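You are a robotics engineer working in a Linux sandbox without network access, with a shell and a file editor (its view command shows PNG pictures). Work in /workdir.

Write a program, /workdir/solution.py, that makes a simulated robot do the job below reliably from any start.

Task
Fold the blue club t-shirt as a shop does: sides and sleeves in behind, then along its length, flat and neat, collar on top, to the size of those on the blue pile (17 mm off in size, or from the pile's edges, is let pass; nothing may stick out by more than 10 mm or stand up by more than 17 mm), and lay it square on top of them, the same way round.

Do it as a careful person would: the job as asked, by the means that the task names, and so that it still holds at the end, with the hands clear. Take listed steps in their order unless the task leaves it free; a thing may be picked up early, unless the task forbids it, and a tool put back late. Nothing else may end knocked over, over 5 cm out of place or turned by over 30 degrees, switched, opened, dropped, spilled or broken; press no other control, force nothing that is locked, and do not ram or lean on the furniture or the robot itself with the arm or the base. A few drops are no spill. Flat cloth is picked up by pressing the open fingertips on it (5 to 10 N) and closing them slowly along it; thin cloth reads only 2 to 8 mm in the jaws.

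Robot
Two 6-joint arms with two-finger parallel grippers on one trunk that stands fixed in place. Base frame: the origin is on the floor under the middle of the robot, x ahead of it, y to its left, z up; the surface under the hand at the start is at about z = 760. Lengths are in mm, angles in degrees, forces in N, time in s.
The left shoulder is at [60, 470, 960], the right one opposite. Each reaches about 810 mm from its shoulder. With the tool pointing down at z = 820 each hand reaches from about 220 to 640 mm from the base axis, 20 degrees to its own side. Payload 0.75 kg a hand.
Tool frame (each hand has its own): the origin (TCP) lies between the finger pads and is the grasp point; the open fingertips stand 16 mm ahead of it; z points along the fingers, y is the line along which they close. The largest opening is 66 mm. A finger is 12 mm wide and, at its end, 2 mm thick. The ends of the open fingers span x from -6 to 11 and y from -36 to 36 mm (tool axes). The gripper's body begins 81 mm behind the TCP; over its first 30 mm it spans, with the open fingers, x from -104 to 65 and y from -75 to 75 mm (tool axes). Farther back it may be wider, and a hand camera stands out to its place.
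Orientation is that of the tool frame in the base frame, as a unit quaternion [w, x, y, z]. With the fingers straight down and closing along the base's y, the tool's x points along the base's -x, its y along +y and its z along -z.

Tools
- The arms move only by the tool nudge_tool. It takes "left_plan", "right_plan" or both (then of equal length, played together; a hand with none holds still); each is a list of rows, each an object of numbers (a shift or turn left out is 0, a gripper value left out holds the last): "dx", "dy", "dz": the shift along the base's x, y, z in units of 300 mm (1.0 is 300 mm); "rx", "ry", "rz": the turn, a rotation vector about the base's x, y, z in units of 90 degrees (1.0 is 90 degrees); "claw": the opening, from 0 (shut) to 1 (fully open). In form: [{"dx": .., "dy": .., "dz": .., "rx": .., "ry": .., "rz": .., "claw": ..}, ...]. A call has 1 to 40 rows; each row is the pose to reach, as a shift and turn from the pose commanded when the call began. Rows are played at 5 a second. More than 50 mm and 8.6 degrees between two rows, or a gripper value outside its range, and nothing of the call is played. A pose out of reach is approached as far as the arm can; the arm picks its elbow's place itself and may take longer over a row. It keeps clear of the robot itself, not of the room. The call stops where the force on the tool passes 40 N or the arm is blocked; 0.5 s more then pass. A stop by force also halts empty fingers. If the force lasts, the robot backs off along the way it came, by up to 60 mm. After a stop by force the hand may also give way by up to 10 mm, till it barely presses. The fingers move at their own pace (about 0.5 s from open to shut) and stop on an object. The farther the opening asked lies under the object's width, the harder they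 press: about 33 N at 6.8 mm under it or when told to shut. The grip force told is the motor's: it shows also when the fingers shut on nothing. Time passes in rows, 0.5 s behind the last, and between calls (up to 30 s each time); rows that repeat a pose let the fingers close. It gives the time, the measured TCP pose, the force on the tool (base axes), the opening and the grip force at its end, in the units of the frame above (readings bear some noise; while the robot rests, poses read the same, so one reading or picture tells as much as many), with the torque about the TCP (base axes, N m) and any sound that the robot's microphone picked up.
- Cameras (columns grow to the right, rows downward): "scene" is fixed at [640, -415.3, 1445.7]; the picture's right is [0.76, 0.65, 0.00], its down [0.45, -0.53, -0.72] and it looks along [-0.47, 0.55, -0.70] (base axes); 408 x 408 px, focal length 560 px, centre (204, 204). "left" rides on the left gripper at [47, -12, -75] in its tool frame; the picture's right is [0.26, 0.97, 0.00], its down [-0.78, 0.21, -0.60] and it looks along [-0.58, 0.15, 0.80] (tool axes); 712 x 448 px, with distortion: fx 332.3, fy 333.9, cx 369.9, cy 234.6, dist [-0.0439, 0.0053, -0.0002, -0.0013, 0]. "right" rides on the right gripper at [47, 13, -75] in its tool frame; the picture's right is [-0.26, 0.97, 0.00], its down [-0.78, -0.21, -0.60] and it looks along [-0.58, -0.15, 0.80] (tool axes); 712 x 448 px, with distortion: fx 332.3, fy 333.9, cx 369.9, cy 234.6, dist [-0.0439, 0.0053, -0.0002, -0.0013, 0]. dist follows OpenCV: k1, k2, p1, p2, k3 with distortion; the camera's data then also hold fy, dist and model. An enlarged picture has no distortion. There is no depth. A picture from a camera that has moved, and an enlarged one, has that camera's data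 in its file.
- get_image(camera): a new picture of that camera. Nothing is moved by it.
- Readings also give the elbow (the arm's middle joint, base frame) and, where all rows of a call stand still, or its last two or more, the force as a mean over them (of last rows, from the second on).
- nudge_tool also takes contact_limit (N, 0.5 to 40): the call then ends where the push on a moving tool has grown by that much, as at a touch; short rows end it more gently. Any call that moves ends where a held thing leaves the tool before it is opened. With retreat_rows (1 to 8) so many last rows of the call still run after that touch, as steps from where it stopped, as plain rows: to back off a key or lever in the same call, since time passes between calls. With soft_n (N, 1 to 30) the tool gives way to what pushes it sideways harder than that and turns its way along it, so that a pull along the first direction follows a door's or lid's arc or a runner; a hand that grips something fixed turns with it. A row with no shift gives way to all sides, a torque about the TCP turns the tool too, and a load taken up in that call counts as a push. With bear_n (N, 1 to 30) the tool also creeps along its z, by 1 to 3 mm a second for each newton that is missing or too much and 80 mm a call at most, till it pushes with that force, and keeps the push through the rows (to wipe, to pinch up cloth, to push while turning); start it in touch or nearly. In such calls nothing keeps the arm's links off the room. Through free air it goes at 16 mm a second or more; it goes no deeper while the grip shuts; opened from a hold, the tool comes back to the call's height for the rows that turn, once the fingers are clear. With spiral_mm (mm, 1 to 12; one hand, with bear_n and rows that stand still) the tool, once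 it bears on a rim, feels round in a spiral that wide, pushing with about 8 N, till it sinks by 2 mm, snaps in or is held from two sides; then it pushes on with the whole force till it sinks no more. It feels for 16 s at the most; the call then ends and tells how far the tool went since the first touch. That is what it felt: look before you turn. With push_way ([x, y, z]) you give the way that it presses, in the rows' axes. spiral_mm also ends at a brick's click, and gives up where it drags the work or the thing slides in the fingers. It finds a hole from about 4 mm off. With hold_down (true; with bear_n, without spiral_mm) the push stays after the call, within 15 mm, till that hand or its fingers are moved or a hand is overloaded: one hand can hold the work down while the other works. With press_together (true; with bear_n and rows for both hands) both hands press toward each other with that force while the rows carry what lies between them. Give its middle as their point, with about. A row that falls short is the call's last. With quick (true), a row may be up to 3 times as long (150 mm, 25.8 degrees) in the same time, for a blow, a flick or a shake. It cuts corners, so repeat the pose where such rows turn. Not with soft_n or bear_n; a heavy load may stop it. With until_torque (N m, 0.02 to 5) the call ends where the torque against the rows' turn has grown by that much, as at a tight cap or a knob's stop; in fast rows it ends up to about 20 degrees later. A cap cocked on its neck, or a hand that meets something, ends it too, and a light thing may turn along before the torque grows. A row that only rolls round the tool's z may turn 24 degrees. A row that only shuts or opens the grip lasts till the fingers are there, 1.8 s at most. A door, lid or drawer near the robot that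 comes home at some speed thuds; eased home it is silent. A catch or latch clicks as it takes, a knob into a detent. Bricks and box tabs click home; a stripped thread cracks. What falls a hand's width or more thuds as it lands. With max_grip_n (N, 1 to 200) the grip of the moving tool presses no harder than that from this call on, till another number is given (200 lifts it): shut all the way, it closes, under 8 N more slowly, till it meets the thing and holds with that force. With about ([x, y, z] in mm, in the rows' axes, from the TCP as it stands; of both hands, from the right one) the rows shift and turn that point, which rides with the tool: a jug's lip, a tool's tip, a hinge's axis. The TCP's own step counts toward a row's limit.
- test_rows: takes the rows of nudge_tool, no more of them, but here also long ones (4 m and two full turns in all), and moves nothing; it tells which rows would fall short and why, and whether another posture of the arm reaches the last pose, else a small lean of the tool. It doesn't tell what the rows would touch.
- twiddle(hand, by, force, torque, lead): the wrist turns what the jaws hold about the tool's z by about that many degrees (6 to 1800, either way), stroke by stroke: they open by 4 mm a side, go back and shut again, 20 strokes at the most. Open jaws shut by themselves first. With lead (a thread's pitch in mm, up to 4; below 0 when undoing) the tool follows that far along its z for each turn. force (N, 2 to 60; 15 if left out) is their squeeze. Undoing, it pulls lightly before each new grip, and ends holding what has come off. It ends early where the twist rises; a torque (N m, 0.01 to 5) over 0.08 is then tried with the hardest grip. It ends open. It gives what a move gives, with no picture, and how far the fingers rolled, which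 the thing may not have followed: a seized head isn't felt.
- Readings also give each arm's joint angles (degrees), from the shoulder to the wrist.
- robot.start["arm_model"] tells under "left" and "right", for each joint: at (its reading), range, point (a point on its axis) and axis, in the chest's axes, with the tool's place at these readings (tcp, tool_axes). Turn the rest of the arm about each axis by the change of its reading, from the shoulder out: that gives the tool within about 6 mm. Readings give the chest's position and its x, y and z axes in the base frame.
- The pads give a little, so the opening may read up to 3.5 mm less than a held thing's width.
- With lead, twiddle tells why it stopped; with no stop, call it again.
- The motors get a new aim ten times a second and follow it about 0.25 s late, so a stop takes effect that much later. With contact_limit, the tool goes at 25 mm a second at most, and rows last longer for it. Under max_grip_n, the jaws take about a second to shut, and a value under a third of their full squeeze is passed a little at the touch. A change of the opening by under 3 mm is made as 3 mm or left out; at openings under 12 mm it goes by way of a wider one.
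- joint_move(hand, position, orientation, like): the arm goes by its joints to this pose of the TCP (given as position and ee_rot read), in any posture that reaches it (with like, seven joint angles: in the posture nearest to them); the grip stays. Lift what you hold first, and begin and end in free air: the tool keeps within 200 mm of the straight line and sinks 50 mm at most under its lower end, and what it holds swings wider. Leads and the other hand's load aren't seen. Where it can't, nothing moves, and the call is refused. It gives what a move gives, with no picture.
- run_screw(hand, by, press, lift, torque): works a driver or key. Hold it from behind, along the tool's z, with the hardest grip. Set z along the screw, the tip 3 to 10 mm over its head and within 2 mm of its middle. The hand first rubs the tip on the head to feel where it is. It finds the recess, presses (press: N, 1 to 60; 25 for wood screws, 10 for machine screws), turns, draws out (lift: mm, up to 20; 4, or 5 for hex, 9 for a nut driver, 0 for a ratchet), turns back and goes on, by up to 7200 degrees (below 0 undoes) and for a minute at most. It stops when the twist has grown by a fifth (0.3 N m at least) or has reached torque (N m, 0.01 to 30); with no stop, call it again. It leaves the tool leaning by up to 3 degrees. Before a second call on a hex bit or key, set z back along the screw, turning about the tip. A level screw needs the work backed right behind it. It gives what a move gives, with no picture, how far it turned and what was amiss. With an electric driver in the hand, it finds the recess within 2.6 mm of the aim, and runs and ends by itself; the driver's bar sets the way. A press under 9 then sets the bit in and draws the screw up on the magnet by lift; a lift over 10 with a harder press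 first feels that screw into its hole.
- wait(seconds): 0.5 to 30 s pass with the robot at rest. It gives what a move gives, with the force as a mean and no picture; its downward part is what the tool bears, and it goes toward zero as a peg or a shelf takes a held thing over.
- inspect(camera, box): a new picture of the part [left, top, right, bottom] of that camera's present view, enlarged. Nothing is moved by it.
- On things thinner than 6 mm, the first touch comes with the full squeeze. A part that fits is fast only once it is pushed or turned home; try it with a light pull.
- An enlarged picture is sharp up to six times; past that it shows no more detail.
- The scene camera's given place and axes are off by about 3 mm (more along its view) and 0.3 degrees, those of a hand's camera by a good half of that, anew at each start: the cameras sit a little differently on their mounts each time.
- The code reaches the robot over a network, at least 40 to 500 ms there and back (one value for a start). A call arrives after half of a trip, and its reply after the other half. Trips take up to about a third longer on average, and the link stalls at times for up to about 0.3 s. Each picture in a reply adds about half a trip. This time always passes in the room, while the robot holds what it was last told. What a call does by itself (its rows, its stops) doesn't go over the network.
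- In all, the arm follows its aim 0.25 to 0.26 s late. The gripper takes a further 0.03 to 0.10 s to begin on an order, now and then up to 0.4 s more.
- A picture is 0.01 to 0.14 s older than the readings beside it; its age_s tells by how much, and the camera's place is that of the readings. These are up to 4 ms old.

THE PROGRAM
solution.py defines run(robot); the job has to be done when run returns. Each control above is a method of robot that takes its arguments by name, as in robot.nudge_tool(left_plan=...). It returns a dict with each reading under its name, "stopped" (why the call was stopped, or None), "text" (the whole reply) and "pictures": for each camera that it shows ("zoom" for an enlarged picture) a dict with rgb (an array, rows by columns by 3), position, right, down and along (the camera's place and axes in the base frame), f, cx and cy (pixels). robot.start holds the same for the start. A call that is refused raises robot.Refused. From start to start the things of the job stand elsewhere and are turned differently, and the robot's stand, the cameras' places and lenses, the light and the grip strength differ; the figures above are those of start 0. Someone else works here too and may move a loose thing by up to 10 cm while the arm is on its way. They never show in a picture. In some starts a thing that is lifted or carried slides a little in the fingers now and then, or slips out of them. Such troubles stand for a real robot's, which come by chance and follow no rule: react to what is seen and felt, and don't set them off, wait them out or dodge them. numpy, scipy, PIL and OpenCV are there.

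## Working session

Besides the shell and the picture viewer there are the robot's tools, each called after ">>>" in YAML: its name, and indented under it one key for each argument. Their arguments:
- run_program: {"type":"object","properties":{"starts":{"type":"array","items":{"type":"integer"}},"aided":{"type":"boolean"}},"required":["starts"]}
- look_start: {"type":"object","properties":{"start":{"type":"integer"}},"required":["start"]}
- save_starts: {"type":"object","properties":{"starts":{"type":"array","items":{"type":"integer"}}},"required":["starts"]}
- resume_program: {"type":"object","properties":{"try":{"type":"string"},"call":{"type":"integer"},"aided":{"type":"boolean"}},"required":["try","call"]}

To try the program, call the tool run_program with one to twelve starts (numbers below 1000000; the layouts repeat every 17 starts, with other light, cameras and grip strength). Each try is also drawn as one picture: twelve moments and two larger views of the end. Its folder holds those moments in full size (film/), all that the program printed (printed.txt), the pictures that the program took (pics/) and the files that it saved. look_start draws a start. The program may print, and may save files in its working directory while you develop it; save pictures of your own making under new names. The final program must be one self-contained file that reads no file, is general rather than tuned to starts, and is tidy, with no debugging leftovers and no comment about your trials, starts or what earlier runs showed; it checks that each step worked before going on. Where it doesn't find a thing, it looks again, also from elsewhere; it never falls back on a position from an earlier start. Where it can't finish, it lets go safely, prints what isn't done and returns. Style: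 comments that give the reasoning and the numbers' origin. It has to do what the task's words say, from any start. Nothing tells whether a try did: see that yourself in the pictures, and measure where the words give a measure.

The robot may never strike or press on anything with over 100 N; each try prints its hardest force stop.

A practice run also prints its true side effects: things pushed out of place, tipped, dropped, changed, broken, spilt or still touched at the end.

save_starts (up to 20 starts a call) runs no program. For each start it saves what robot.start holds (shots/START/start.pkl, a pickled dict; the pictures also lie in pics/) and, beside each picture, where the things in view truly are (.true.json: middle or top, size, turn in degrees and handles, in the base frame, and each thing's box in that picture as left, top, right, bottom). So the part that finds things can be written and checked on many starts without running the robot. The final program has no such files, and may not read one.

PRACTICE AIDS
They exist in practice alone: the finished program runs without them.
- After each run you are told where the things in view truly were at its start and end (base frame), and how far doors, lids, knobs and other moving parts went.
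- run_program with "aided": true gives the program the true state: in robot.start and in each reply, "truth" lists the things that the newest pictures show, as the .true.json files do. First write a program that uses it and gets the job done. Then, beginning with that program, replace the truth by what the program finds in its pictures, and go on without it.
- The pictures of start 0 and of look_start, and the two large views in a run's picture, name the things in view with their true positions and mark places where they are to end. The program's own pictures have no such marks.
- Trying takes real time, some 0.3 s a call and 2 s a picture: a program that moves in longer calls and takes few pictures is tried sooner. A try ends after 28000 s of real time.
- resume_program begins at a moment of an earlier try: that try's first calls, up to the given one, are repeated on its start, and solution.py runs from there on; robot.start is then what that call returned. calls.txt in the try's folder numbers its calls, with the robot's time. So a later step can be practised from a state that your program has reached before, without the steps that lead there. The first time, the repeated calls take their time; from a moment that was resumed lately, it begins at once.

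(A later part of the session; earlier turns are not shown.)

```bash
cd /workdir && sed -n 30,135p src/c_arm.py
```

```text
    turns = np.multiply.outer(np.radians(degrees), np.r_[-across(heading(way)), 0])
    return Rotation.from_rotvec(turns).as_matrix() @ axes


def gaps(left_tip, left_axes, right_tip, right_axes):
    """The gap between the hands for each pair from two stacks of tool axes, by the plane that parts them best."""
    left, right = (WAYS @ (tip[:, None] + axes @ HAND.T) for tip, axes in ((left_tip, left_axes), (right_tip, right_axes)))
    return (right.min(2) - left.max(2)[:, None]).max(2)


class Pose:
    """Where the fingertips truly are to be, with the tool's axes and the opening in mm."""

    def __init__(self, tip, axes, opening=None):
        self.tip, self.axes, self.opening = np.array(tip, float), axes, opening

    def shifted(self, by, opening=None):
        return Pose(self.tip + by, self.axes, opening)

    def facing(self):
        """The way that a ridge of cloth between the jaws runs, in degrees."""
        return bearing(-across(self.axes[:2, 1]))

    def steps_to(self, other, step, turn):
        angle = np.degrees(norm(rotvec(other.axes @ self.axes.T)))
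        return int(np.ceil(max(1, norm(other.tip - self.tip) / step, angle / turn)))

    def toward(self, other, share):
        turn = rot(rotvec(other.axes @ self.axes.T) * share)
        opening = other.opening
        if opening is not None and self.opening is not None:
            opening = self.opening + (opening - self.opening) * share
        return Pose(self.tip + (other.tip - self.tip) * share, turn @ self.axes, opening)


class Arm:
    """One arm's geometry, and the gap between its readings and the truth."""

    def __init__(self, name, start):
        self.name = name
        model = start["arm_model"][name]
        points = np.array(model["point"]) + start["chest position"]
        self.shoulder = points[1]
        self.upper, self.fore = norm(points[3] - points[1]), norm(points[5] - points[3])
        self.hand = norm(np.array(model["tcp"]) + start["chest position"] - points[5])
        self.most_shoulder, self.most_bend = model["range"][1][1], model["range"][5][1]
        self.sightings = []
        self.moves = 0
        self.pile = None                       # the frame of the one thing that stands in the way
        self.read(start)
        self.aim = Pose(self.tcp, self.axes)   # the robot's aim, as a reading
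        self.strain = np.zeros(3)              # where in its play each big joint rests
        self.offset = np.zeros(6)              # the usual gap from reading to aim, play apart
        self.rest = np.zeros(6)                # that gap after the last move

    def read(self, reply):
        w, x, y, z = reply[self.name + "_ee_rot"]
        self.tcp = np.array(reply[self.name + "_position"], float)
        self.axes = Rotation.from_quat([x, y, z, w]).as_matrix()
        self.opening = reply[self.name + "_grip_width"]
        self.joints = reply[self.name + "_joint angles"]

    def jacobian(self, tcp, axes):
        """How the tool moves and turns with each of the six joints, elbow up."""
        wrist = tcp - axes[:, 2] * self.hand
        out = unit(wrist - self.shoulder)
        span = min(norm(wrist - self.shoulder), self.upper + self.fore - 0.1)
        pitch = unit([-out[1], out[0], 0.0])
        along = (self.upper ** 2 - self.fore ** 2 + span ** 2) / (2 * span)
        elbow = self.shoulder + out * along + np.cross(out, pitch) * np.sqrt(self.upper ** 2 - along ** 2)
        forearm = unit(wrist - elbow)
        bend = np.cross(forearm, axes[:, 2])
        bend = unit(bend * np.sign(bend @ pitch + 0.3 * norm(bend)) + 0.05 * pitch)
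        points = np.array([self.shoulder, self.shoulder, elbow, wrist, wrist, wrist])
        directions = np.array([UP, pitch, pitch, forearm, bend, axes[:, 2]])
        return np.vstack([np.cross(directions, tcp - points).T, directions.T])

    def aims_for(self, readings, offset):
        """Aims that bring the tool to these readings: each joint is led on by its play."""
        aims, last = [], self.tcp - self.axes[:, 2] * self.hand
        for pose in readings:
            jacobian = self.jacobian(pose.tip, pose.axes)[:, :3]
            wrist = pose.tip - pose.axes[:, 2] * self.hand
            levers = jacobian[:3] + np.cross(jacobian[3:].T, wrist - pose.tip).T
            turns = np.linalg.solve(levers.T @ levers + 10.0 ** 2 * np.eye(3), levers.T @ (wrist - last))
            moving = np.abs(turns) * np.linalg.norm(levers, axis=0) > 0.7
            self.strain = np.where(moving, PLAY * np.sign(turns), self.strain)
            lead = jacobian @ self.strain + offset
            aims.append(Pose(pose.tip + lead[:3], rot(lead[3:]) @ pose.axes, pose.opening))
            last = wrist
        return aims

    def likely_aim(self, stopped):
        """The robot's aim after a move that has ended early; a stop puts it back at the tool."""
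        lead = (self.jacobian(self.tcp, self.axes)[:, :3] @ self.strain + self.offset) * (not stopped)
        return Pose(self.tcp + lead[:3], rot(lead[3:]) @ self.axes)

    def arrived(self, aim, offset, trust):
        """Learn from where a move has ended."""
        self.moves += 1
        self.aim = aim
        jacobian = self.jacobian(self.tcp, self.axes)
        gap = np.r_[aim.tip - self.tcp, rotvec(aim.axes @ self.axes.T)]
        self.offset = self.offset + trust * (gap - jacobian[:, :3] @ self.strain - self.offset)
        self.strain = np.clip(np.linalg.lstsq(jacobian, gap - offset, rcond=None)[0][:3], -PLAY, PLAY)
        self.rest = gap - jacobian[:, :3] @ self.strain
```

```bash
cd /workdir && cat src/d_sight.py src/e_cloth.py
```

```text
# ---------------------------------------------------------------- what lies on the table

BLUE = 0.15   # the shirts' blueness is over 0.3 even in shade; that of the cover and the print is under 0.05

# Shapes are in mm: (toward the collar, to the left of that). The pile's were measured on its top shirt.
PILE_TOP = 42.0
PILE_LENGTH, PILE_WIDTH = 222.0, 180.0


def mirrored(half):
    """A whole outline from its left half."""
    half = np.array(half, float)
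    return np.vstack([half, half[::-1] * (1, -1)])


PILE_OUTLINE = mirrored([(-110, 70), (-102, 83), (-75, 87), (80, 90), (90, 84), (99, 61), (108, 50), (98, 20)])
PILE_PRINT = mirrored([(-80, 12), (-55, 12), (2, 36)])


def cells_in(polygon):
    mask = np.zeros(GRID_SHAPE, np.uint8)
    cv2.fillPoly(mask, [np.int32(np.round(to_cells(polygon) * 8))], 1, shift=3)
    return mask > 0


def sample(image, xy):
    """Values of a top view at table points."""
    cells = to_cells(xy)
    return ndimage.map_coordinates(image.astype(np.float32), [cells[..., 1], cells[..., 0]], order=1, mode="nearest")


def depth_in(mask):
    """Distance from the mask's rim in mm, positive inside."""
    inside, outside = (np.minimum(cv2.distanceTransform(m.astype(np.uint8), cv2.DIST_L2, 5), 999) for m in (mask, ~mask))
    return np.where(mask, inside - 0.5, 0.5 - outside) * CELL


def largest_part(mask):
    count, labels, stats, _ = cv2.connectedComponentsWithStats(mask.astype(np.uint8))
    return labels == 1 + np.argmax(stats[1:, cv2.CC_STAT_AREA]) if count > 1 else mask


def along_rim(polygon, spacing=6.0):
    """Evenly spaced points on a polygon."""
    pieces = zip(polygon, np.roll(polygon, -1, 0))
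    return np.vstack([np.linspace(a, b, max(1, int(norm(b - a) / spacing)), endpoint=False) for a, b in pieces])


class Frame:
    """A place on the table with a heading in degrees."""

    def __init__(self, origin, angle):
        self.origin, self.angle = np.array(origin, float), float(angle)
        self.axes = np.array([heading(angle), across(heading(angle))])

    def __call__(self, points):
        return self.origin + np.asarray(points, float) @ self.axes

    def local(self, xy):
        return (np.asarray(xy, float)[..., :2] - self.origin) @ self.axes.T


def search_shape(evidence, polygons, rim):
    """The frame in which a shape (an outline, then its holes) covers most of the evidence (-1 to 1) and
    least of it lies just outside the points of its `rim`; with the share that agrees."""
    coarse = 4
    small = cv2.resize(evidence.astype(np.float32), None, fx=1 / coarse, fy=1 / coarse, interpolation=cv2.INTER_AREA)
    size, middle = CELL * coarse, (polygons[0].min(0) + polygons[0].max(0)) / 2
    half = int(np.linalg.norm(polygons[0] - middle, axis=1).max() / size) + 6
    best = (-np.inf, None)
    for angle in range(0, 360, 4):
        turned = Frame((half, half), angle)
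        body, band = np.zeros((2, 2 * half + 1, 2 * half + 1), np.uint8)
        cv2.fillPoly(body, [np.int32(np.round(turned((p - middle) / size)[:, ::-1] * 8)) for p in polygons], 1, shift=3)
        band[tuple(np.int32(np.round(turned((rim - middle) / size))).T)] = 1
        weights = np.float32(np.where(grow(band, 3), 2.0 * body - 1, 0.3 * body))
        scores = cv2.filter2D(small, -1, weights / np.abs(weights).sum(), borderType=cv2.BORDER_CONSTANT)
        _, score, _, cell = cv2.minMaxLoc(scores)
        if score > best[0]:
            place = Frame(from_cells((np.array(cell) + 0.5) * coarse - 0.5), angle)
            best = (score, Frame(place(-middle), angle))
    return best


def snap(frame, points, mask, seen, scale=3.0):
    """Move a frame till its points lie on the mask's rim; points far from the rim count little."""
    depth, known = depth_in(mask), shrink(seen, 3)

    def moved(x):
        return Frame(frame.origin + x[:2] * 10, frame.angle + x[2] * 3)

    points = points[sample(known, frame(points)) > 0.5]
    if len(points) < 10:
        return frame
    return moved(least_squares(lambda x: sample(depth, moved(x)(points)), np.zeros(3), loss="cauchy",
                               f_scale=scale, diff_step=None, x_scale=1.0, jac="3-point").x)


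def follow(frame, outline, views, height, shifts, turns=(0,)):
    """The frame moved by one of these shifts and turns to where the views show the outline, and the misfit in mm."""
    blue, seen = blue_in(views, height)
    depth, known = depth_in(ndimage.binary_fill_holes(shrink(grow(blue, 3), 3))), shrink(seen, 3)
    found = []
    for turn in turns:
        points = Frame((0, 0), frame.angle + turn)(outline) + frame(shifts)[:, None]
        off = np.where(sample(known, points) > 0.5, np.minimum(np.abs(sample(depth, points)), 8), 4).mean(1)
        off += 0.005 * np.linalg.norm(shifts, axis=1)
        found.append((off.min(), Frame(frame(shifts[np.argmin(off)]), frame.angle + turn)))
    return min(found, key=lambda fit: fit[0])[::-1]


def table_edge(views):
    """The x at which the red cover begins; the table's edge runs along y."""
    colours, seen = top_view(views)
    colours = colours.astype(np.float32) + 5
    red = (colours[..., 0] > 2 * colours[..., 1]) & (colours[..., 0] > 1.6 * colours[..., 2])
    middle = np.abs(GRID_XY[0, :, 1] - 150) < 350
    share = red[:, middle].sum(1) / np.maximum(seen[:, middle].sum(1), 50)
    covered = np.flatnonzero(ndimage.minimum_filter1d(share, 15, origin=-7) > 0.04)
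    if not len(covered):
        raise Trouble("the table's edge is not in view")
    return float(GRID_XY[covered[0], 0, 0])


def blue_in(views, height):
    """Where the views show blue at this height, and where they show anything."""
    colours, seen = top_view(views, height)
    return (blueness(cv2.GaussianBlur(colours, (0, 0), 0.8)) > BLUE) & seen, seen


def find_pile(views):
    """The frame of the pile's top shirt, by its outline and its print; None if it is not in view."""
    blue, seen = blue_in(views, PILE_TOP - 5)
    score, frame = search_shape(2.0 * blue - seen, [PILE_OUTLINE, PILE_PRINT], np.vstack([along_rim(PILE_OUTLINE), along_rim(PILE_PRINT)]))
    print('DBG pile score', round(score, 2))
    if score < 0.55:
        return None
    solid = ndimage.binary_fill_holes(shrink(grow(blue, 5), 5))
    return snap(frame, along_rim(PILE_OUTLINE), solid, seen)


class Sight:
    """The loose shirt from above: its outline, and its print."""

    def __init__(self, views, pile, height=6.0):
        self.views, self.height = views, height
        votes = np.zeros(GRID_SHAPE, np.float32)
        self.seen = np.zeros(GRID_SHAPE, bool)
        for view in views:
            colours, seen, coarse = view.from_above(height)
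            if pile is not None:
                seen &= ~self.behind(pile, view, height)
            tint = blueness(cv2.GaussianBlur(colours, (0, 0), 0.8))
            # A raised fold hides the cover from one side only, so red that is seen outweighs blue.
            # Grey may be cover, but also print, deep shade or an arm.
            light = colours.max(2)
            blue = tint > BLUE * np.clip(light / 70, 0.35, 1)   # in deep shade all colours fade
            vote = np.where(blue, 1.0, np.where(tint < -0.25, -4.0, -0.9 * (light > 60)))
            votes += seen * vote / np.maximum(coarse, 0.7) ** 3
            self.seen |= seen
        self.blue = grow(shrink(votes > 0, 1), 1)
        # The print is white: gaps of its size within the blue are cloth too.
        self.cloth = ndimage.binary_fill_holes(largest_part(shrink(grow(self.blue, 4), 4)))
        self.area = self.cloth.sum() * CELL ** 2
        self.points = GRID_XY[self.cloth].astype(float)
        self.depth = depth_in(self.cloth)

    @staticmethod
    def behind(pile, view, height):
        """The cells that the pile hides from a camera; its lower shirt may stand out by 15 mm."""
        corners = pile(mirrored([(-PILE_LENGTH / 2 - 12, PILE_WIDTH / 2 + 15), (PILE_LENGTH / 2 + 15, PILE_WIDTH / 2 + 15)]))
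        above = view.place[2] - TABLE_Z
        shadow = view.place[:2] + (corners - view.place[:2]) * (above - height) / (above - PILE_TOP)
        return cells_in(cv2.convexHull(np.float32(np.vstack([corners, shadow])))[:, 0])

    def tip(self, way, inset=15.0):
        """The spot just inside the cloth's farthest end in this direction, and the way that end points."""
        inner = self.points[sample(self.depth, self.points) > 4]
        end = inner[np.argmax(inner @ way)]
        near = self.points[np.linalg.norm(self.points - end, axis=1) < 40]
        out = unit(end - near.mean(0))
        return end - out * (inset - 5), out

    def corner(self, near, out, radius):
        """The cloth's corner that points toward `out`, within `radius` of `near`; None if there is none."""
        inner = self.points[sample(self.depth, self.points) > 3]
        inner = inner[np.linalg.norm(inner - near, axis=1) < radius + 8]
        corner = inner[np.argmax(inner @ out)] + out * 4 if len(inner) else None
        return corner if len(inner) and norm(corner - near) < radius else None

    def ends(self):
        """The two tips that lie farthest apart, the left one first."""
        hull = cv2.convexHull(np.float32(self.points))[:, 0].astype(float)
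        gaps = hull[:, None] - hull
        way = unit(gaps[np.unravel_index(np.argmax(np.linalg.norm(gaps, axis=2)), gaps.shape[:2])])
        way = way * np.sign(way[1] or 1)
        return self.tip(way), self.tip(-way)

    def reach(self, point, way, most=70.0):
        """How far the cloth goes on from a point in this direction; negative if it ends before the point."""
        steps = np.arange(-most, most, 0.5)
        inside = sample(self.depth, point + np.outer(steps, way)) > 0
        return float(steps[np.flatnonzero(inside)[-1]]) if inside.any() else -most

    def agrees(self, view, pile, spot):
        """Whether a closer picture still shows the cloth round this spot where it was."""
        close = Sight([view], pile)
        zone = close.seen & self.seen & (np.linalg.norm(GRID_XY - spot[:2].astype(np.float32), axis=2) < 90)
        wrong = zone & ((close.blue & (self.depth < -14)) | (~close.blue & shrink(self.blue, 8)))
        return wrong.sum() < 0.12 * zone.sum() + 30


# The shirt as it lies flat, from the middle of its hem; measured on pictures of it.
SHIRT = mirrored([(0, 157), (242, 159), (236, 200), (315, 248), (372, 165), (408, 72), (424, 53), (412, 35)])
SHIRT_PRINT = mirrored([(200, 55), (228, 55), (322, 45)])
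SHIRT_LENGTH, SHIRT_SIDE = 424.0, 157.0
SLEEVE_TIP = SHIRT[3]


def cut(polygon, point, away):
    """What is left of a polygon when all beyond `point`, in the direction `away`, is taken off."""
    beyond = (polygon - point) @ np.asarray(away, float)
    kept = []
    for a, b, over_a, over_b in zip(polygon, np.roll(polygon, -1, 0), beyond, np.roll(beyond, -1)):
        if over_a <= 0:
            kept.append(a)
        if over_a * over_b < 0:
            kept.append(a + (b - a) * over_a / (over_a - over_b))
    return np.array(kept)


def between(left, right):
    """The shirt between two lines along it."""
    return cut(cut(SHIRT, (0, left), (0, 1)), (0, right), (0, -1))


class Lie:
    """Where a flat part of the shirt lies. Only its true edges are fitted, unless it is `whole`."""

    def __init__(self, sight, part, whole=False):
        rim = along_rim(part)
        rim = rim[[whole or cv2.pointPolygonTest(np.float32(SHIRT), tuple(point), True) < 1.5 for point in rim]]
        _, frame = search_shape(2.0 * sight.cloth - sight.seen, [part], rim)
        self.frame = frame = snap(frame, rim, sight.cloth, sight.seen)
        self.misfit = float(np.minimum(np.abs(sample(sight.depth, frame(rim))), 15).mean())
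        # Only the front bears a print.
        self.front = (cells_in(frame(SHIRT_PRINT)) & sight.cloth & ~sight.blue).sum() * CELL ** 2 > 200


def flat_side(sight):
    """The lie of a sleeve with its shoulder and the collar, and its side (1 or -1); None if none lies flat."""
    part = np.vstack([SHIRT[1:11], [(380, -60), (330, 10), (260, 110)]])
    lie, side = min(((Lie(sight, part * (1, side)), side) for side in (1, -1)), key=lambda known: known[0].misfit)
    print('DBG side', round(lie.misfit, 1), side, lie.front, round(lie.frame.angle))
    return (lie, side) if lie.misfit < 3.8 else None   # mm; true fits are off by 1 to 3.5, false ones by 4 and more


class Stacked:
    """The shirt on the pile, in the pile's frame: what is left of the room above the pile when each view has
    cut away all that isn't blue in it. The first two views are from above."""

    STEP = 2.0
    HEIGHTS = np.arange(PILE_TOP + 10, PILE_TOP + 71, STEP)

    def __init__(self, views, pile):
        grid = np.dstack(np.mgrid[-180:181:self.STEP, -160:161:self.STEP])
        points = np.float32([np.dstack([pile(grid), np.full(grid.shape[:2], TABLE_Z + height)]) for height in self.HEIGHTS])
        solid = np.ones(points.shape[:3], bool)
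        for view in views:
            colours = cv2.GaussianBlur(view.rgb, (0, 0), 0.7)
            blue = blueness(colours) > BLUE * np.clip(colours.max(2) / 70, 0.35, 1)
            free = ~ndimage.binary_fill_holes(shrink(grow(largest_part(grow(shrink(blue, 1), 1)), 7), 7)) & (view.clear > 0)
            pixels = np.ascontiguousarray(view.project(points).reshape(-1, grid.shape[1], 2), np.float32)
            solid &= cv2.remap(free.astype(np.uint8), pixels, None, cv2.INTER_NEAREST).reshape(solid.shape) == 0
        foot = largest_part(grow(shrink(solid[0], 2), 2))
        self.points = grid[foot]
        self.rim = grid[foot & ~shrink(foot, 1)]
        self.tops = np.where(foot, (solid.cumprod(0).sum(0) - 1) * self.STEP + 10, 0)
        self.height = float(np.sort(self.tops, axis=None)[-20])
        colours, _ = top_view(views[:2], PILE_TOP + 30)
        red, green, blue = (sample(colours[..., i], pile(self.points)) + 8 for i in range(3))
        inner = shrink(foot, 8)[foot]
        cork = inner & (red > 1.6 * blue) & (green > 0.6 * red)
        self.cork = np.median(self.points[cork], 0) if cork.sum() * self.STEP ** 2 > 150 else None
        self.white = (inner & (red > 0.7 * blue) & ~cork).sum() * self.STEP ** 2


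# ---------------------------------------------------------------- handling cloth

# Hand poses (x, y, height, facing, lean) whose pictures together show the whole work place,
# and those that show the pile's side of the table.
OVER_SHIRT = {"left": (325, 195, 420, -60, 0), "right": (350, -445, 435, 105, -12)}
OVER_PILE = {"left": (290, 400, 420, -15, -4), "right": (374, -300, 400, 10, -8)}


def outlook(places, ahead=0.0):
    return {hand: Pose(at((x + ahead, y), height), tool_axes(facing, lean), JAWS)
            for hand, (x, y, height, facing, lean) in places.items()}


def both(opening):
    return dict.fromkeys(HANDS, opening)


class Bench:
    """The table with the pile on it, and the plain moves of work with cloth."""

    def __init__(self, robot):
        self.rig = rig = Rig(robot)
        pictures = robot.start["pictures"]
        views = [View(pictures["scene"], "scene")] + [rig.view(hand, pictures[hand]) for hand in HANDS]
        for places in (OVER_PILE, OVER_SHIRT):
            rig.go(outlook(places))
            views += [rig.look(hand) for hand in HANDS]
        rig.map = TableMap(views)
        for hand, view in zip(HANDS, views[-2:]):
            rig.arms[hand].note(view)
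        self.edge = table_edge(views)
        self.set_pile(find_pile(views[-4:]))
        self.sight = Sight(views[-2:], self.pile)

    def set_pile(self, frame):
        self.pile = frame
        for arm in self.rig.arms.values():
            arm.pile = frame

    def look(self, hands):
        """Pictures from these hands; what they show of the cover for the first time extends the map."""
        views = [self.rig.look(hand) for hand in hands]
        for view in views:
            if view.located:
                self.rig.map.add(view, only_new=True)
        return views

    def survey(self, height=6.0):
        """Look at the shirt from above with both hands; its widest part is so high."""
        self.rig.go(outlook(OVER_SHIRT, 0.9 * max(0.0, self.edge - 240)))
        self.sight = Sight(self.look(HANDS), self.pile, height)
        return self.sight

    def stances(self, grips, spin=0.0, most=MOST_TURN):
        """Poses for pinches (for each hand a spot, and the way that the ridge is to run) after which the
        wrists can still turn by `spin`; None if they are out of reach."""
        if any(spot is None for spot, _ in grips.values()):
            return None
        turns = (-MOST_TURN - min(spin, 0), most - max(spin, 0))
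        return self.rig.stances({hand: (at(spot), ridge, turns) for hand, (spot, ridge) in grips.items()})

    def take(self, choose, openings, least=0.3, height=1.5):
        """Pinch the cloth at the poses that `choose` picks from the sight; a miss is followed by a fresh look."""
        for miss in range(3):
            poses = choose()
            if poses is None:
                raise Trouble("the cloth is out of reach")
            if self.pinch(poses, openings, height - 2 * miss):
                if all(least < self.rig.arms[hand].opening < 22 for hand in poses):
                    return
                self.let_go(openings)
            self.survey(self.sight.height)
        raise Trouble("the fingers got no hold of the cloth")

    def pinch(self, poses, openings, height):
        """Shut the fingers on the table at these poses, unless a look from close by shows the shirt moved."""
        rig = self.rig
        rig.go({**outlook(OVER_PILE), **{hand: pose.shifted(UP * 75, JAWS) for hand, pose in poses.items()}})
        if not all([self.sight.agrees(rig.look(hand), self.pile, pose.tip) for hand, pose in poses.items()]):
            print('DBG moved')
            return False
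        rig.go({hand: pose.shifted(UP * (height + 26), openings[hand]) for hand, pose in poses.items()})
        for above in (20.0, 0.0):
            rig.settle({hand: pose.tip + UP * (height + above) for hand, pose in poses.items()}, tries=1)
        rig.grip(dict.fromkeys(poses, 0.0), **({"max_grip_n": self.squeeze} if self.squeeze else {}))
        print('DBG pinch', {h: (rig.pose(h).tip - p.tip, rig.arms[h].opening, round(p.facing()), round(np.degrees(np.arccos(min(1, -p.axes[2, 2]))))) for h, p in poses.items()})
        return True

    def check_hold(self, hands):
        for hand in hands:
            if self.rig.arms[hand].opening < 0.2:   # empty jaws read 0, two layers of cloth about 2
                raise Trouble("the cloth has slipped from the %s hand" % hand)

    def let_go(self, openings, onward=None):
        """Open the fingers and lift them. At the end of a fold the hands move `onward` as they open, so
        that the rear fingers don't push the fold back but stroke the pinched ends flat."""
        rig = self.rig
        if onward is None or self.sweep is None:
            rig.grip(openings)
        else:
            rig.grip(dict.fromkeys(openings, 13.0))
            rig.go(*({hand: rig.pose(hand).shifted(np.r_[onward * (opening / 2 - 6 + more), 0.2 * more + 1], opening)
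                      for hand, opening in openings.items()} for more in (0, self.sweep)), step=9, fine=True)
        rig.go({hand: rig.pose(hand).shifted(UP * 90) for hand in openings})

    def put_down(self):
        """After a mishap: let go. If the shirt hangs, one hand first lowers it onto the free part of the table."""
        rig = self.rig
        hanging = [hand for hand in HANDS if 0.2 <= rig.arms[hand].opening < 22 and rig.pose(hand).tip[2] > TABLE_Z + 100]
        carrier = hanging[-1] if hanging else None
        with suppress(Trouble):
            self.let_go({hand: 40.0 for hand in HANDS if hand != carrier})
            if carrier:
                rig.go({**outlook(OVER_PILE), carrier: rig.pose(carrier)})
                spot = (self.edge + 150, -100.0 if carrier == "left" else -220.0)
                rig.go(*({carrier: rig.arms[carrier].upright(at(spot, height))} for height in (380, 35)))
        if carrier:
            with suppress(Trouble):
                self.let_go({carrier: 40.0})

    def lay_line(self, start, end):
        """Hang the shirt from the right hand and lay it in a line: its farthest corner comes to lie free."""
        rig = self.rig
        lifted = rig.pose("right").shifted(UP * 100)
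        rig.go({"right": lifted}, {"right": Pose(at(start, 540), tool_axes(5))}, stay=3)
        self.check_hold(["right"])
        rig.go(*({"right": Pose(tip, tool_axes(5))} for tip in (at(start, 510), at(end + unit(start - end) * 60, 30), at(end, 18))))
        self.let_go({"right": 30.0})


class Hold:
    """The shirt in both hands. Moves are given in a frame that goes with the shirt, and the wrists turn with it.

    A place is (frame, d, n, height); each of the last three is one number, or one for each hand.
    """

    def __init__(self, bench, frame):
        self.bench, self.rig, self.angle = bench, bench.rig, frame.angle
        poses = [self.rig.pose(hand) for hand in HANDS]
        self.d, self.n = frame.local([pose.tip for pose in poses]).T
        straights = [bearing(pose.tip - self.rig.arms[hand].shoulder) for hand, pose in zip(HANDS, poses)]
        self.facings = [straight + wrap(pose.facing() - straight) for straight, pose in zip(straights, poses)]

    def grips(self, frame, *place):
        """For each hand: the hand's name, its arm, where its fingertips are, and its turn."""
        for hand, facing, d, n, height in zip(HANDS, self.facings, *(np.broadcast_to(value, 2) for value in place)):
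            arm, tip = self.rig.arms[hand], at(frame((d, n)), height)
            turn = facing + wrap(frame.angle - self.angle) - bearing(tip - arm.shoulder)
            yield hand, arm, tip, np.clip(turn, -MOST_TURN, MOST_TURN)

    def poses(self, *place):
        return {hand: arm.upright(tip, None, turn) for hand, arm, tip, turn in self.grips(*place)}

    def move(self, *places, **options):
        self.rig.go(*(self.poses(*place) for place in places), linked=True, **options)
        self.bench.check_hold(HANDS)

    def lower(self, *places, step=18.0):
        """The same, slowly, and ending just at the last place with the fingertips level if they can be."""
        last = self.rig.stances({hand: (tip, bearing(tip - arm.shoulder) + turn, np.clip((turn - 30, turn + 30), -MOST_TURN, MOST_TURN))
                                 for hand, arm, tip, turn in self.grips(*places[-1])}) or self.poses(*places[-1])
        self.rig.go(*(self.poses(*place) for place in places[:-1]), last, linked=True, step=step)
        self.rig.settle({hand: pose.tip for hand, pose in last.items()}, 2.5, 1)
        print('DBG lowered', {h: (self.rig.pose(h).tip - p.tip, self.rig.arms[h].opening, round(p.facing()), round(np.degrees(np.arccos(min(1, -p.axes[2, 2]))))) for h, p in last.items()})
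        self.bench.check_hold(HANDS)
```

```bash
cd /workdir && cat src/f_fold.py
```

```text
# ---------------------------------------------------------------- spreading and folding

HALF_WIDTH = 92.0
PACKET_LENGTH = 222.0
HEM_PINCH, SHOULDER = np.array([12.0, 149.0]), np.array([361.0, 158.0])
DOWN_SLEEVE = unit(SLEEVE_TIP - SHIRT[4])


class Folder(Bench):

    def left_bound(self):
        """The y up to which the shirt and the left hand may go without touching the pile."""
        return min(self.pile(PILE_OUTLINE)[:, 1].min() - 55, 60.0)

    def line_out(self, pick):
        """Lay the shirt in a line to the right, from the first tip that `pick` names and the right hand reaches."""
        def choose():
            return next(filter(None, (self.stances({"right": (spot, bearing(out))}) for spot, out in pick())), None)

        self.take(choose, {"right": 42.0})
        self.lay_line(np.array([self.edge + 150, 15.0]), np.array([self.edge + 170, -505.0]))
        self.survey()

    def line_ends(self):
        return self.stances({hand: (spot, bearing(out)) for hand, (spot, out) in zip(HANDS, self.sight.ends())})

    def diagonal(self):
        """A shirt that was laid by both sleeves has its hem flat and far: the poses that take the hem's
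        left corner, or the side as near to it as the arm reaches, and the right sleeve. Else None."""
        lie = Lie(self.sight, cut(SHIRT, (200, 0), (1, 0)))
        print('DBG T', round(lie.misfit, 1), round(lie.frame.angle))
        if lie.misfit > 4.5 or abs(wrap(lie.frame.angle - 180)) > 30:
            return None
        tip, out = self.sight.tip(heading(-110))
        spots = (lie.frame((d, -HEM_PINCH[1] + 4)) for d in np.arange(HEM_PINCH[0], 150, 8))
        return next(filter(None, (self.stances({"left": (spot, -40), "right": (tip, bearing(out))}, 40) for spot in spots)), None)

    def open_out(self, choose):
        """Take the shirt by two far tips and lay it toward the robot: a sleeve comes to lie flat on the far side."""
        self.take(choose, both(36.0))
        left, right = (self.rig.pose(hand).tip[:2] for hand in HANDS)
        lying, laid = Frame(left, bearing(right - left)), Frame((max(self.edge + 20, 270.0), self.left_bound()), -90)
        hold = Hold(self, lying)
        d = hold.d
        hold.move((lying, d, 0, 70), (laid, d, 365, 370), stay=3)
        hold.move((laid, d, 365, 345), (laid, d, 30, 32), (laid, d, 0, 20), step=30)
        self.let_go(both(30.0))
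        self.survey()

    def hem_spot(self, frame, side, radius):
        """Where to pinch the hem's corner on this side; None if it isn't within `radius` of its place."""
        corner = np.array([0, SHIRT_SIDE])
        found = self.sight.corner(frame(corner * (1, side)), unit((-1, side)) @ frame.axes, radius)
        return None if found is None else found + ((HEM_PINCH - corner) * (1, side)) @ frame.axes

    def far_side(self):
        """The lie of a far side that is flat, with its hem on the left, and the poses that take it; else None."""
        lie, side = flat_side(self.sight) or (None, 0)
        if side == 1 and abs(wrap(lie.frame.angle + 90)) < 75:
            frame = lie.frame
            poses = self.stances({"left": (self.hem_spot(frame, 1, 120), frame.angle),
                                  "right": (frame(SHOULDER + DOWN_SLEEVE * self.gather / 2), frame.angle + bearing(DOWN_SLEEVE) - 90)}, wrap(-90 - frame.angle))
            return poses and (lie, poses)
        return None

    def turn_over(self):
        """Hang the shirt by the hem's corner and the shoulder of its far side and lay it toward the robot.

        If it comes to lie on its face, that side is folded over at once, and True is returned.
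        """
        lies = []

        def choose():
            lie, poses = self.far_side() or (None, None)
            lies.append(lie)
            return poses

        openings = {"left": 34.0, "right": self.gather}
        self.take(choose, openings)
        lying, fold = lies[-1].frame, lies[-1].front
        laid = Frame((max(self.edge + 117, 390.0), 5.0) if fold else (max(self.edge + 140, 400.0), min(self.left_bound(), 40.0)), -90)
        hold = Hold(self, lying)
        d = HEM_PINCH[0] + np.array([0, min(SHOULDER[0] - HEM_PINCH[0] + 3, np.ptp(hold.d) + 40)])
        print('DBG side hold', hold.d, hold.n, d)
        middle = Frame((lying((0, SHIRT_SIDE)) + laid((0, 215))) / 2, -90 + wrap(lying.angle + 90) / 2)
        drop = np.array([0, 24])
        hold.move((lying, hold.d, hold.n - drop, 60), (middle, d, 0, 250 + drop), (laid, d, (215, 270), 405 + drop), stay=3)
        lay = (laid, d, (215, 270), 385 + drop), (laid, d, 185, 288 + drop), (laid, d, -70, 65 + drop)
        if fold:
            hold.move(*lay, (laid, d, (-122, -140), (40, 55)), step=25)
            hold.lower(*((laid, d, n, height) for n, height in (((-92, -88), (42, 62)), ((-68, -35), (32, 50)), ((-54, 0), (20, 34)), ((-50, -4), (10, 13)))))
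            dbg_hang(self, 'over', at(laid((200, 0)), 30), 240)
        else:
            hold.move(*lay, (laid, d, -135 - drop, 20), step=25)
        self.let_go(openings)
        self.survey()
        return fold

    def near_fold(self, frame):
        """How far from the shirt's middle the near fold lies, at the hem and at the sleeve's tip, and how crooked it is."""
        ds = np.arange(20.0, 380, 10)
        widths = np.array([self.sight.reach(frame((d, -HALF_WIDTH)), -frame.axes[1], 45) + HALF_WIDTH for d in ds])
        line = np.polyfit(ds, widths, 1)
        return np.polyval(line, (HEM_PINCH[0], SLEEVE_TIP[0])), np.abs(widths - np.polyval(line, ds)).max()

    def half_folded(self):
        """The lie of the shirt on its face with a neat near fold; None if it lies otherwise."""
        lie = Lie(self.sight, cut(SHIRT, (0, -70), (0, -1)))
        widths, crooked = self.near_fold(lie.frame)
        print('DBG half', round(lie.misfit, 1), lie.front, lie.frame.origin, round(lie.frame.angle), widths, round(crooked))
        neat = lie.misfit < 4.3 and np.abs(widths - (82, 88)).max() < 20 and crooked < 12
        return lie if neat and not lie.front else None

    def loose_tips(self):
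        """The tip that stands off from the line last held, as hanging from that one unrolls the rest; then others."""
        sight = self.sight
        (left, _), (right, _) = sight.ends()
        way = across(unit(left - right))
        off = (sight.points - left) @ way
        return [sight.tip(way * np.sign(off.max() + off.min()))] + self.right_tips()

    def right_tips(self):
        return [self.sight.tip(heading(way), 18) for way in (-90, -135, 180)]

    def sleeve_tips(self):
        """The tip of a sleeve that lies flat, if there is one."""
        lie, side = flat_side(self.sight) or (None, 0)
        return [(lie.frame((SLEEVE_TIP - (3, 14)) * (1, side)), np.array([0, side]) @ lie.frame.axes)] if lie else []

    def spread(self):
        """Work the heap open till it lies face down with its near side folded in."""
        for round in range(12):
            if _LOG['clock'] > self.patience: break
            _LOG['round'] = tag = _LOG.get('round', -1) + 1
            try:
                if self.far_side():
                    done = self.turn_over() and self.half_folded()
                    snapshot(self, 'b%d_turn' % tag)
                    if done:
                        return
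                    continue
                if self.diagonal():
                    self.open_out(self.diagonal)
                    snapshot(self, 'b%d_diag' % tag)
                    continue
                if self.sleeve_tips():
                    self.line_out(lambda: self.sleeve_tips() + self.right_tips())
                else:
                    self.line_out(self.loose_tips if tag else self.right_tips)
                    snapshot(self, 'b%d_first' % tag, state=False)
                    self.line_out(lambda: self.sight.ends())
                snapshot(self, 'b%d_line' % tag, state=False)
                self.open_out(self.line_ends)
                snapshot(self, 'b%d_open' % tag)
            except Trouble as trouble:
                print('TROUBLE', trouble)
                self.put_down()
                self.survey()
                snapshot(self, 'b%d_trouble' % tag, state=False)
        raise Trouble("the shirt could not be spread out")

    def fold_far(self):
        """Roll the far side over, low, by the hem's corner and the sleeve's tip, till the strip is as wide as the pile."""
        frames = []

        def choose():
            lie = self.half_folded()
            if lie is None:
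                raise Trouble("the near fold has come undone")
            frame = lie.frame
            frames.append(frame)
            tip = self.sight.corner(frame(SLEEVE_TIP), unit((0.2, 1)) @ frame.axes, 32)
            return self.stances({"left": (self.hem_spot(frame, 1, 32), frame.angle),
                                 "right": (None if tip is None else tip + (-5, -self.cuff) @ frame.axes, frame.angle)})

        self.take(choose, both(32.0))
        frame = frames[-1]
        hold = Hold(self, frame)
        d, fold = hold.d + (-1, 4), np.array(self.totals) - self.near_fold(frame)[0] + (14, 19)
        print('DBG far', 'hold', hold.d, hold.n, 'fold', fold)
        flap = hold.n - fold
        hold.lower(*((frame, d, fold + flap * share, height) for share, height in
                     ((0.9, (20, 30)), (0.45, (36, 65)), (0, (42, 78)), (-0.55, (32, 58)), (-1, (10, 19)))))
        self.let_go(both(32.0), -frame.axes[1])
        self.survey(8.0)

    def sides(self, frame, ds):
        """The n of the folded shirt's two sides at each d: the right one, then the left one."""
        return np.array([[side * (self.sight.reach(frame((d, side * 85)), frame.axes[1] * side, 50) + 85) for side in (-1, 1)] for d in ds])

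    def end(self, frame, d, way, ns):
        """The d of the folded shirt's end near `d` at each n; `way` is 1 toward the collar, else -1."""
        return np.array([d + way * self.sight.reach(frame((d, n)), frame.axes[0] * way, 55) for n in ns])

    def centred(self, frame, ds):
        """The frame moved onto the line midway between the sides."""
        slope, offset = np.polyfit(ds, self.sides(frame, ds).mean(1), 1)
        return Frame(frame((0, offset)), frame.angle + np.degrees(slope))

    def strip(self):
        """The frame of the shirt with both sides folded in, from the middle of its hem; its collar is on the right."""
        frame = Lie(self.sight, between(86, -86), whole=True).frame
        frame = frame if abs(wrap(frame.angle + 90)) < 90 else Frame(frame((SHIRT_LENGTH - 10, 0)), frame.angle + 180)
        ds = np.arange(20, 381, 20)
        frame = self.centred(frame, ds)
        sides, ns = self.sides(frame, ds), np.arange(-60, 61, 10)
        print('DBG strip', frame.origin, round(frame.angle), 'widths', np.ptp(sides, axis=1)[::3], 'hem', self.end(frame, 0, -1, ns)[::3],
              'collar', self.end(frame, 410, 1, np.arange(-75, 76, 15)))
        if np.abs(sides).max() > 103 or np.abs(sides[ds > 200]).min() < 70:
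            raise Trouble("the sides are not folded in straight")
        return frame

    def fold_hem(self):
        """Lift the hem, draw the strip toward the middle of the table by it, and lay the hem on the shoulders."""
        frames = []

        def choose():
            frame = self.strip()
            frames.append(frame)
            ns = self.sides(frame, (15, 25, 35)).mean(0) + (14, -14)
            return self.stances({hand: (frame((d + 12, n)), frame.angle + 90) for hand, d, n in zip(HANDS, self.end(frame, 0, -1, ns), ns)})

        self.take(choose, both(self.hem_bite), 1.2)
        lying, ns, ds = frames[-1], np.arange(-75.0, 76, 5), np.arange(320.0, 385, 4)
        ends = self.end(lying, 410, 1, ns)
        shoulders, top = np.vstack([np.c_[ends, ns]] + [np.c_[ds, side] for side in self.sides(lying, ds).T]), ends.mean()
        hold = Hold(self, lying)
        # The pinch that lies farther in has less cloth below it; both must pull alike, or the strip swerves.
        n, ahead = hold.n + (-2, 2), hold.d - hold.d.mean()
        # The packet is to lie as far to the right as the left hand can bring the hem.
        reach = lying([(top - self.gap - by, n[0]) for by in range(300)]) - self.rig.arms["left"].shoulder[:2]
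        drawn = np.argmax((np.linalg.norm(reach, axis=1) < 718) & (reach[:, 1] > -675))
        laid = Frame(lying((-drawn, 0)), lying.angle)
        print('DBG hem', 'hold', hold.d, hold.n, 'laid', laid.origin, laid.angle, 'top', top)
        hold.move((lying, hold.d, n, 45), (lying, ahead - 25, n, 120), (laid, 92 + 0.7 * ahead, n, 190 - 0.7 * ahead), step=22, stay=1)
        hold.move(*((laid, d, n, height - 0.7 * ahead) for d, height in ((125, 178), (200, 150), (280, 110))), step=22)
        views = self.look(HANDS)
        dump_views('hemmid', views, laid=(laid.origin, laid.angle), edge=self.edge, shoulders=shoulders)
        laid = self.slid(laid, shoulders, views)
        land = top - self.gap - ahead / 2
        hold.lower((laid, land - 25, n, 60), (laid, land, n, 22), step=22)
        self.let_go(both(self.hem_bite), laid.axes[0])
        self.survey(8.0)

    def slid(self, frame, outline, views):
        """The frame moved to where these views show the outline, which is that of an end toward the collar."""
        blue, seen = blue_in(views, 5.0)
        depth, known = depth_in(shrink(grow(blue, 2), 2)), shrink(seen, 3)
        shifts = np.mgrid[-45:46:1.5, -45:46:3].reshape(2, -1).T
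        points = frame(outline + shifts[:, None])
        off = np.where(sample(known, points) > 0.5, np.minimum(np.abs(sample(depth, points)), 8), 4).mean(1)
        best = np.argmin(off + 0.02 * np.abs(shifts[:, 1]))
        print('DBG slid', shifts[best], off[best])
        return Frame(frame(shifts[best]), frame.angle)

    def packet(self):
        """The frame of the folded shirt, from the middle of its fold toward the collar, and its length."""
        box = mirrored([(0, 90), (PACKET_LENGTH - 10, 90)])
        frame = Lie(self.sight, box, whole=True).frame
        frame = Frame(frame(box.mean(0)), -90 + wrap(2 * (frame.angle + 90)) / 2)
        ds, ns = np.arange(-80, 71, 10), np.arange(-60, 61, 10)
        frame = self.centred(frame, ds)
        fold, collar, sides = self.end(frame, -110, -1, ns), self.end(frame, 110, 1, ns), self.sides(frame, ds)
        print('DBG packet', frame.origin, round(frame.angle), 'width', np.ptp(sides, axis=1)[::3], 'fold', fold[::3], 'collar', collar)
        length = collar.max() - fold.mean()
        if not 200 < length < 275 or np.abs(sides).max() > 105:
            raise Trouble("the folded shirt is not of the pile's size")
        return Frame(frame((fold.mean(), 0)), frame.angle), length
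```

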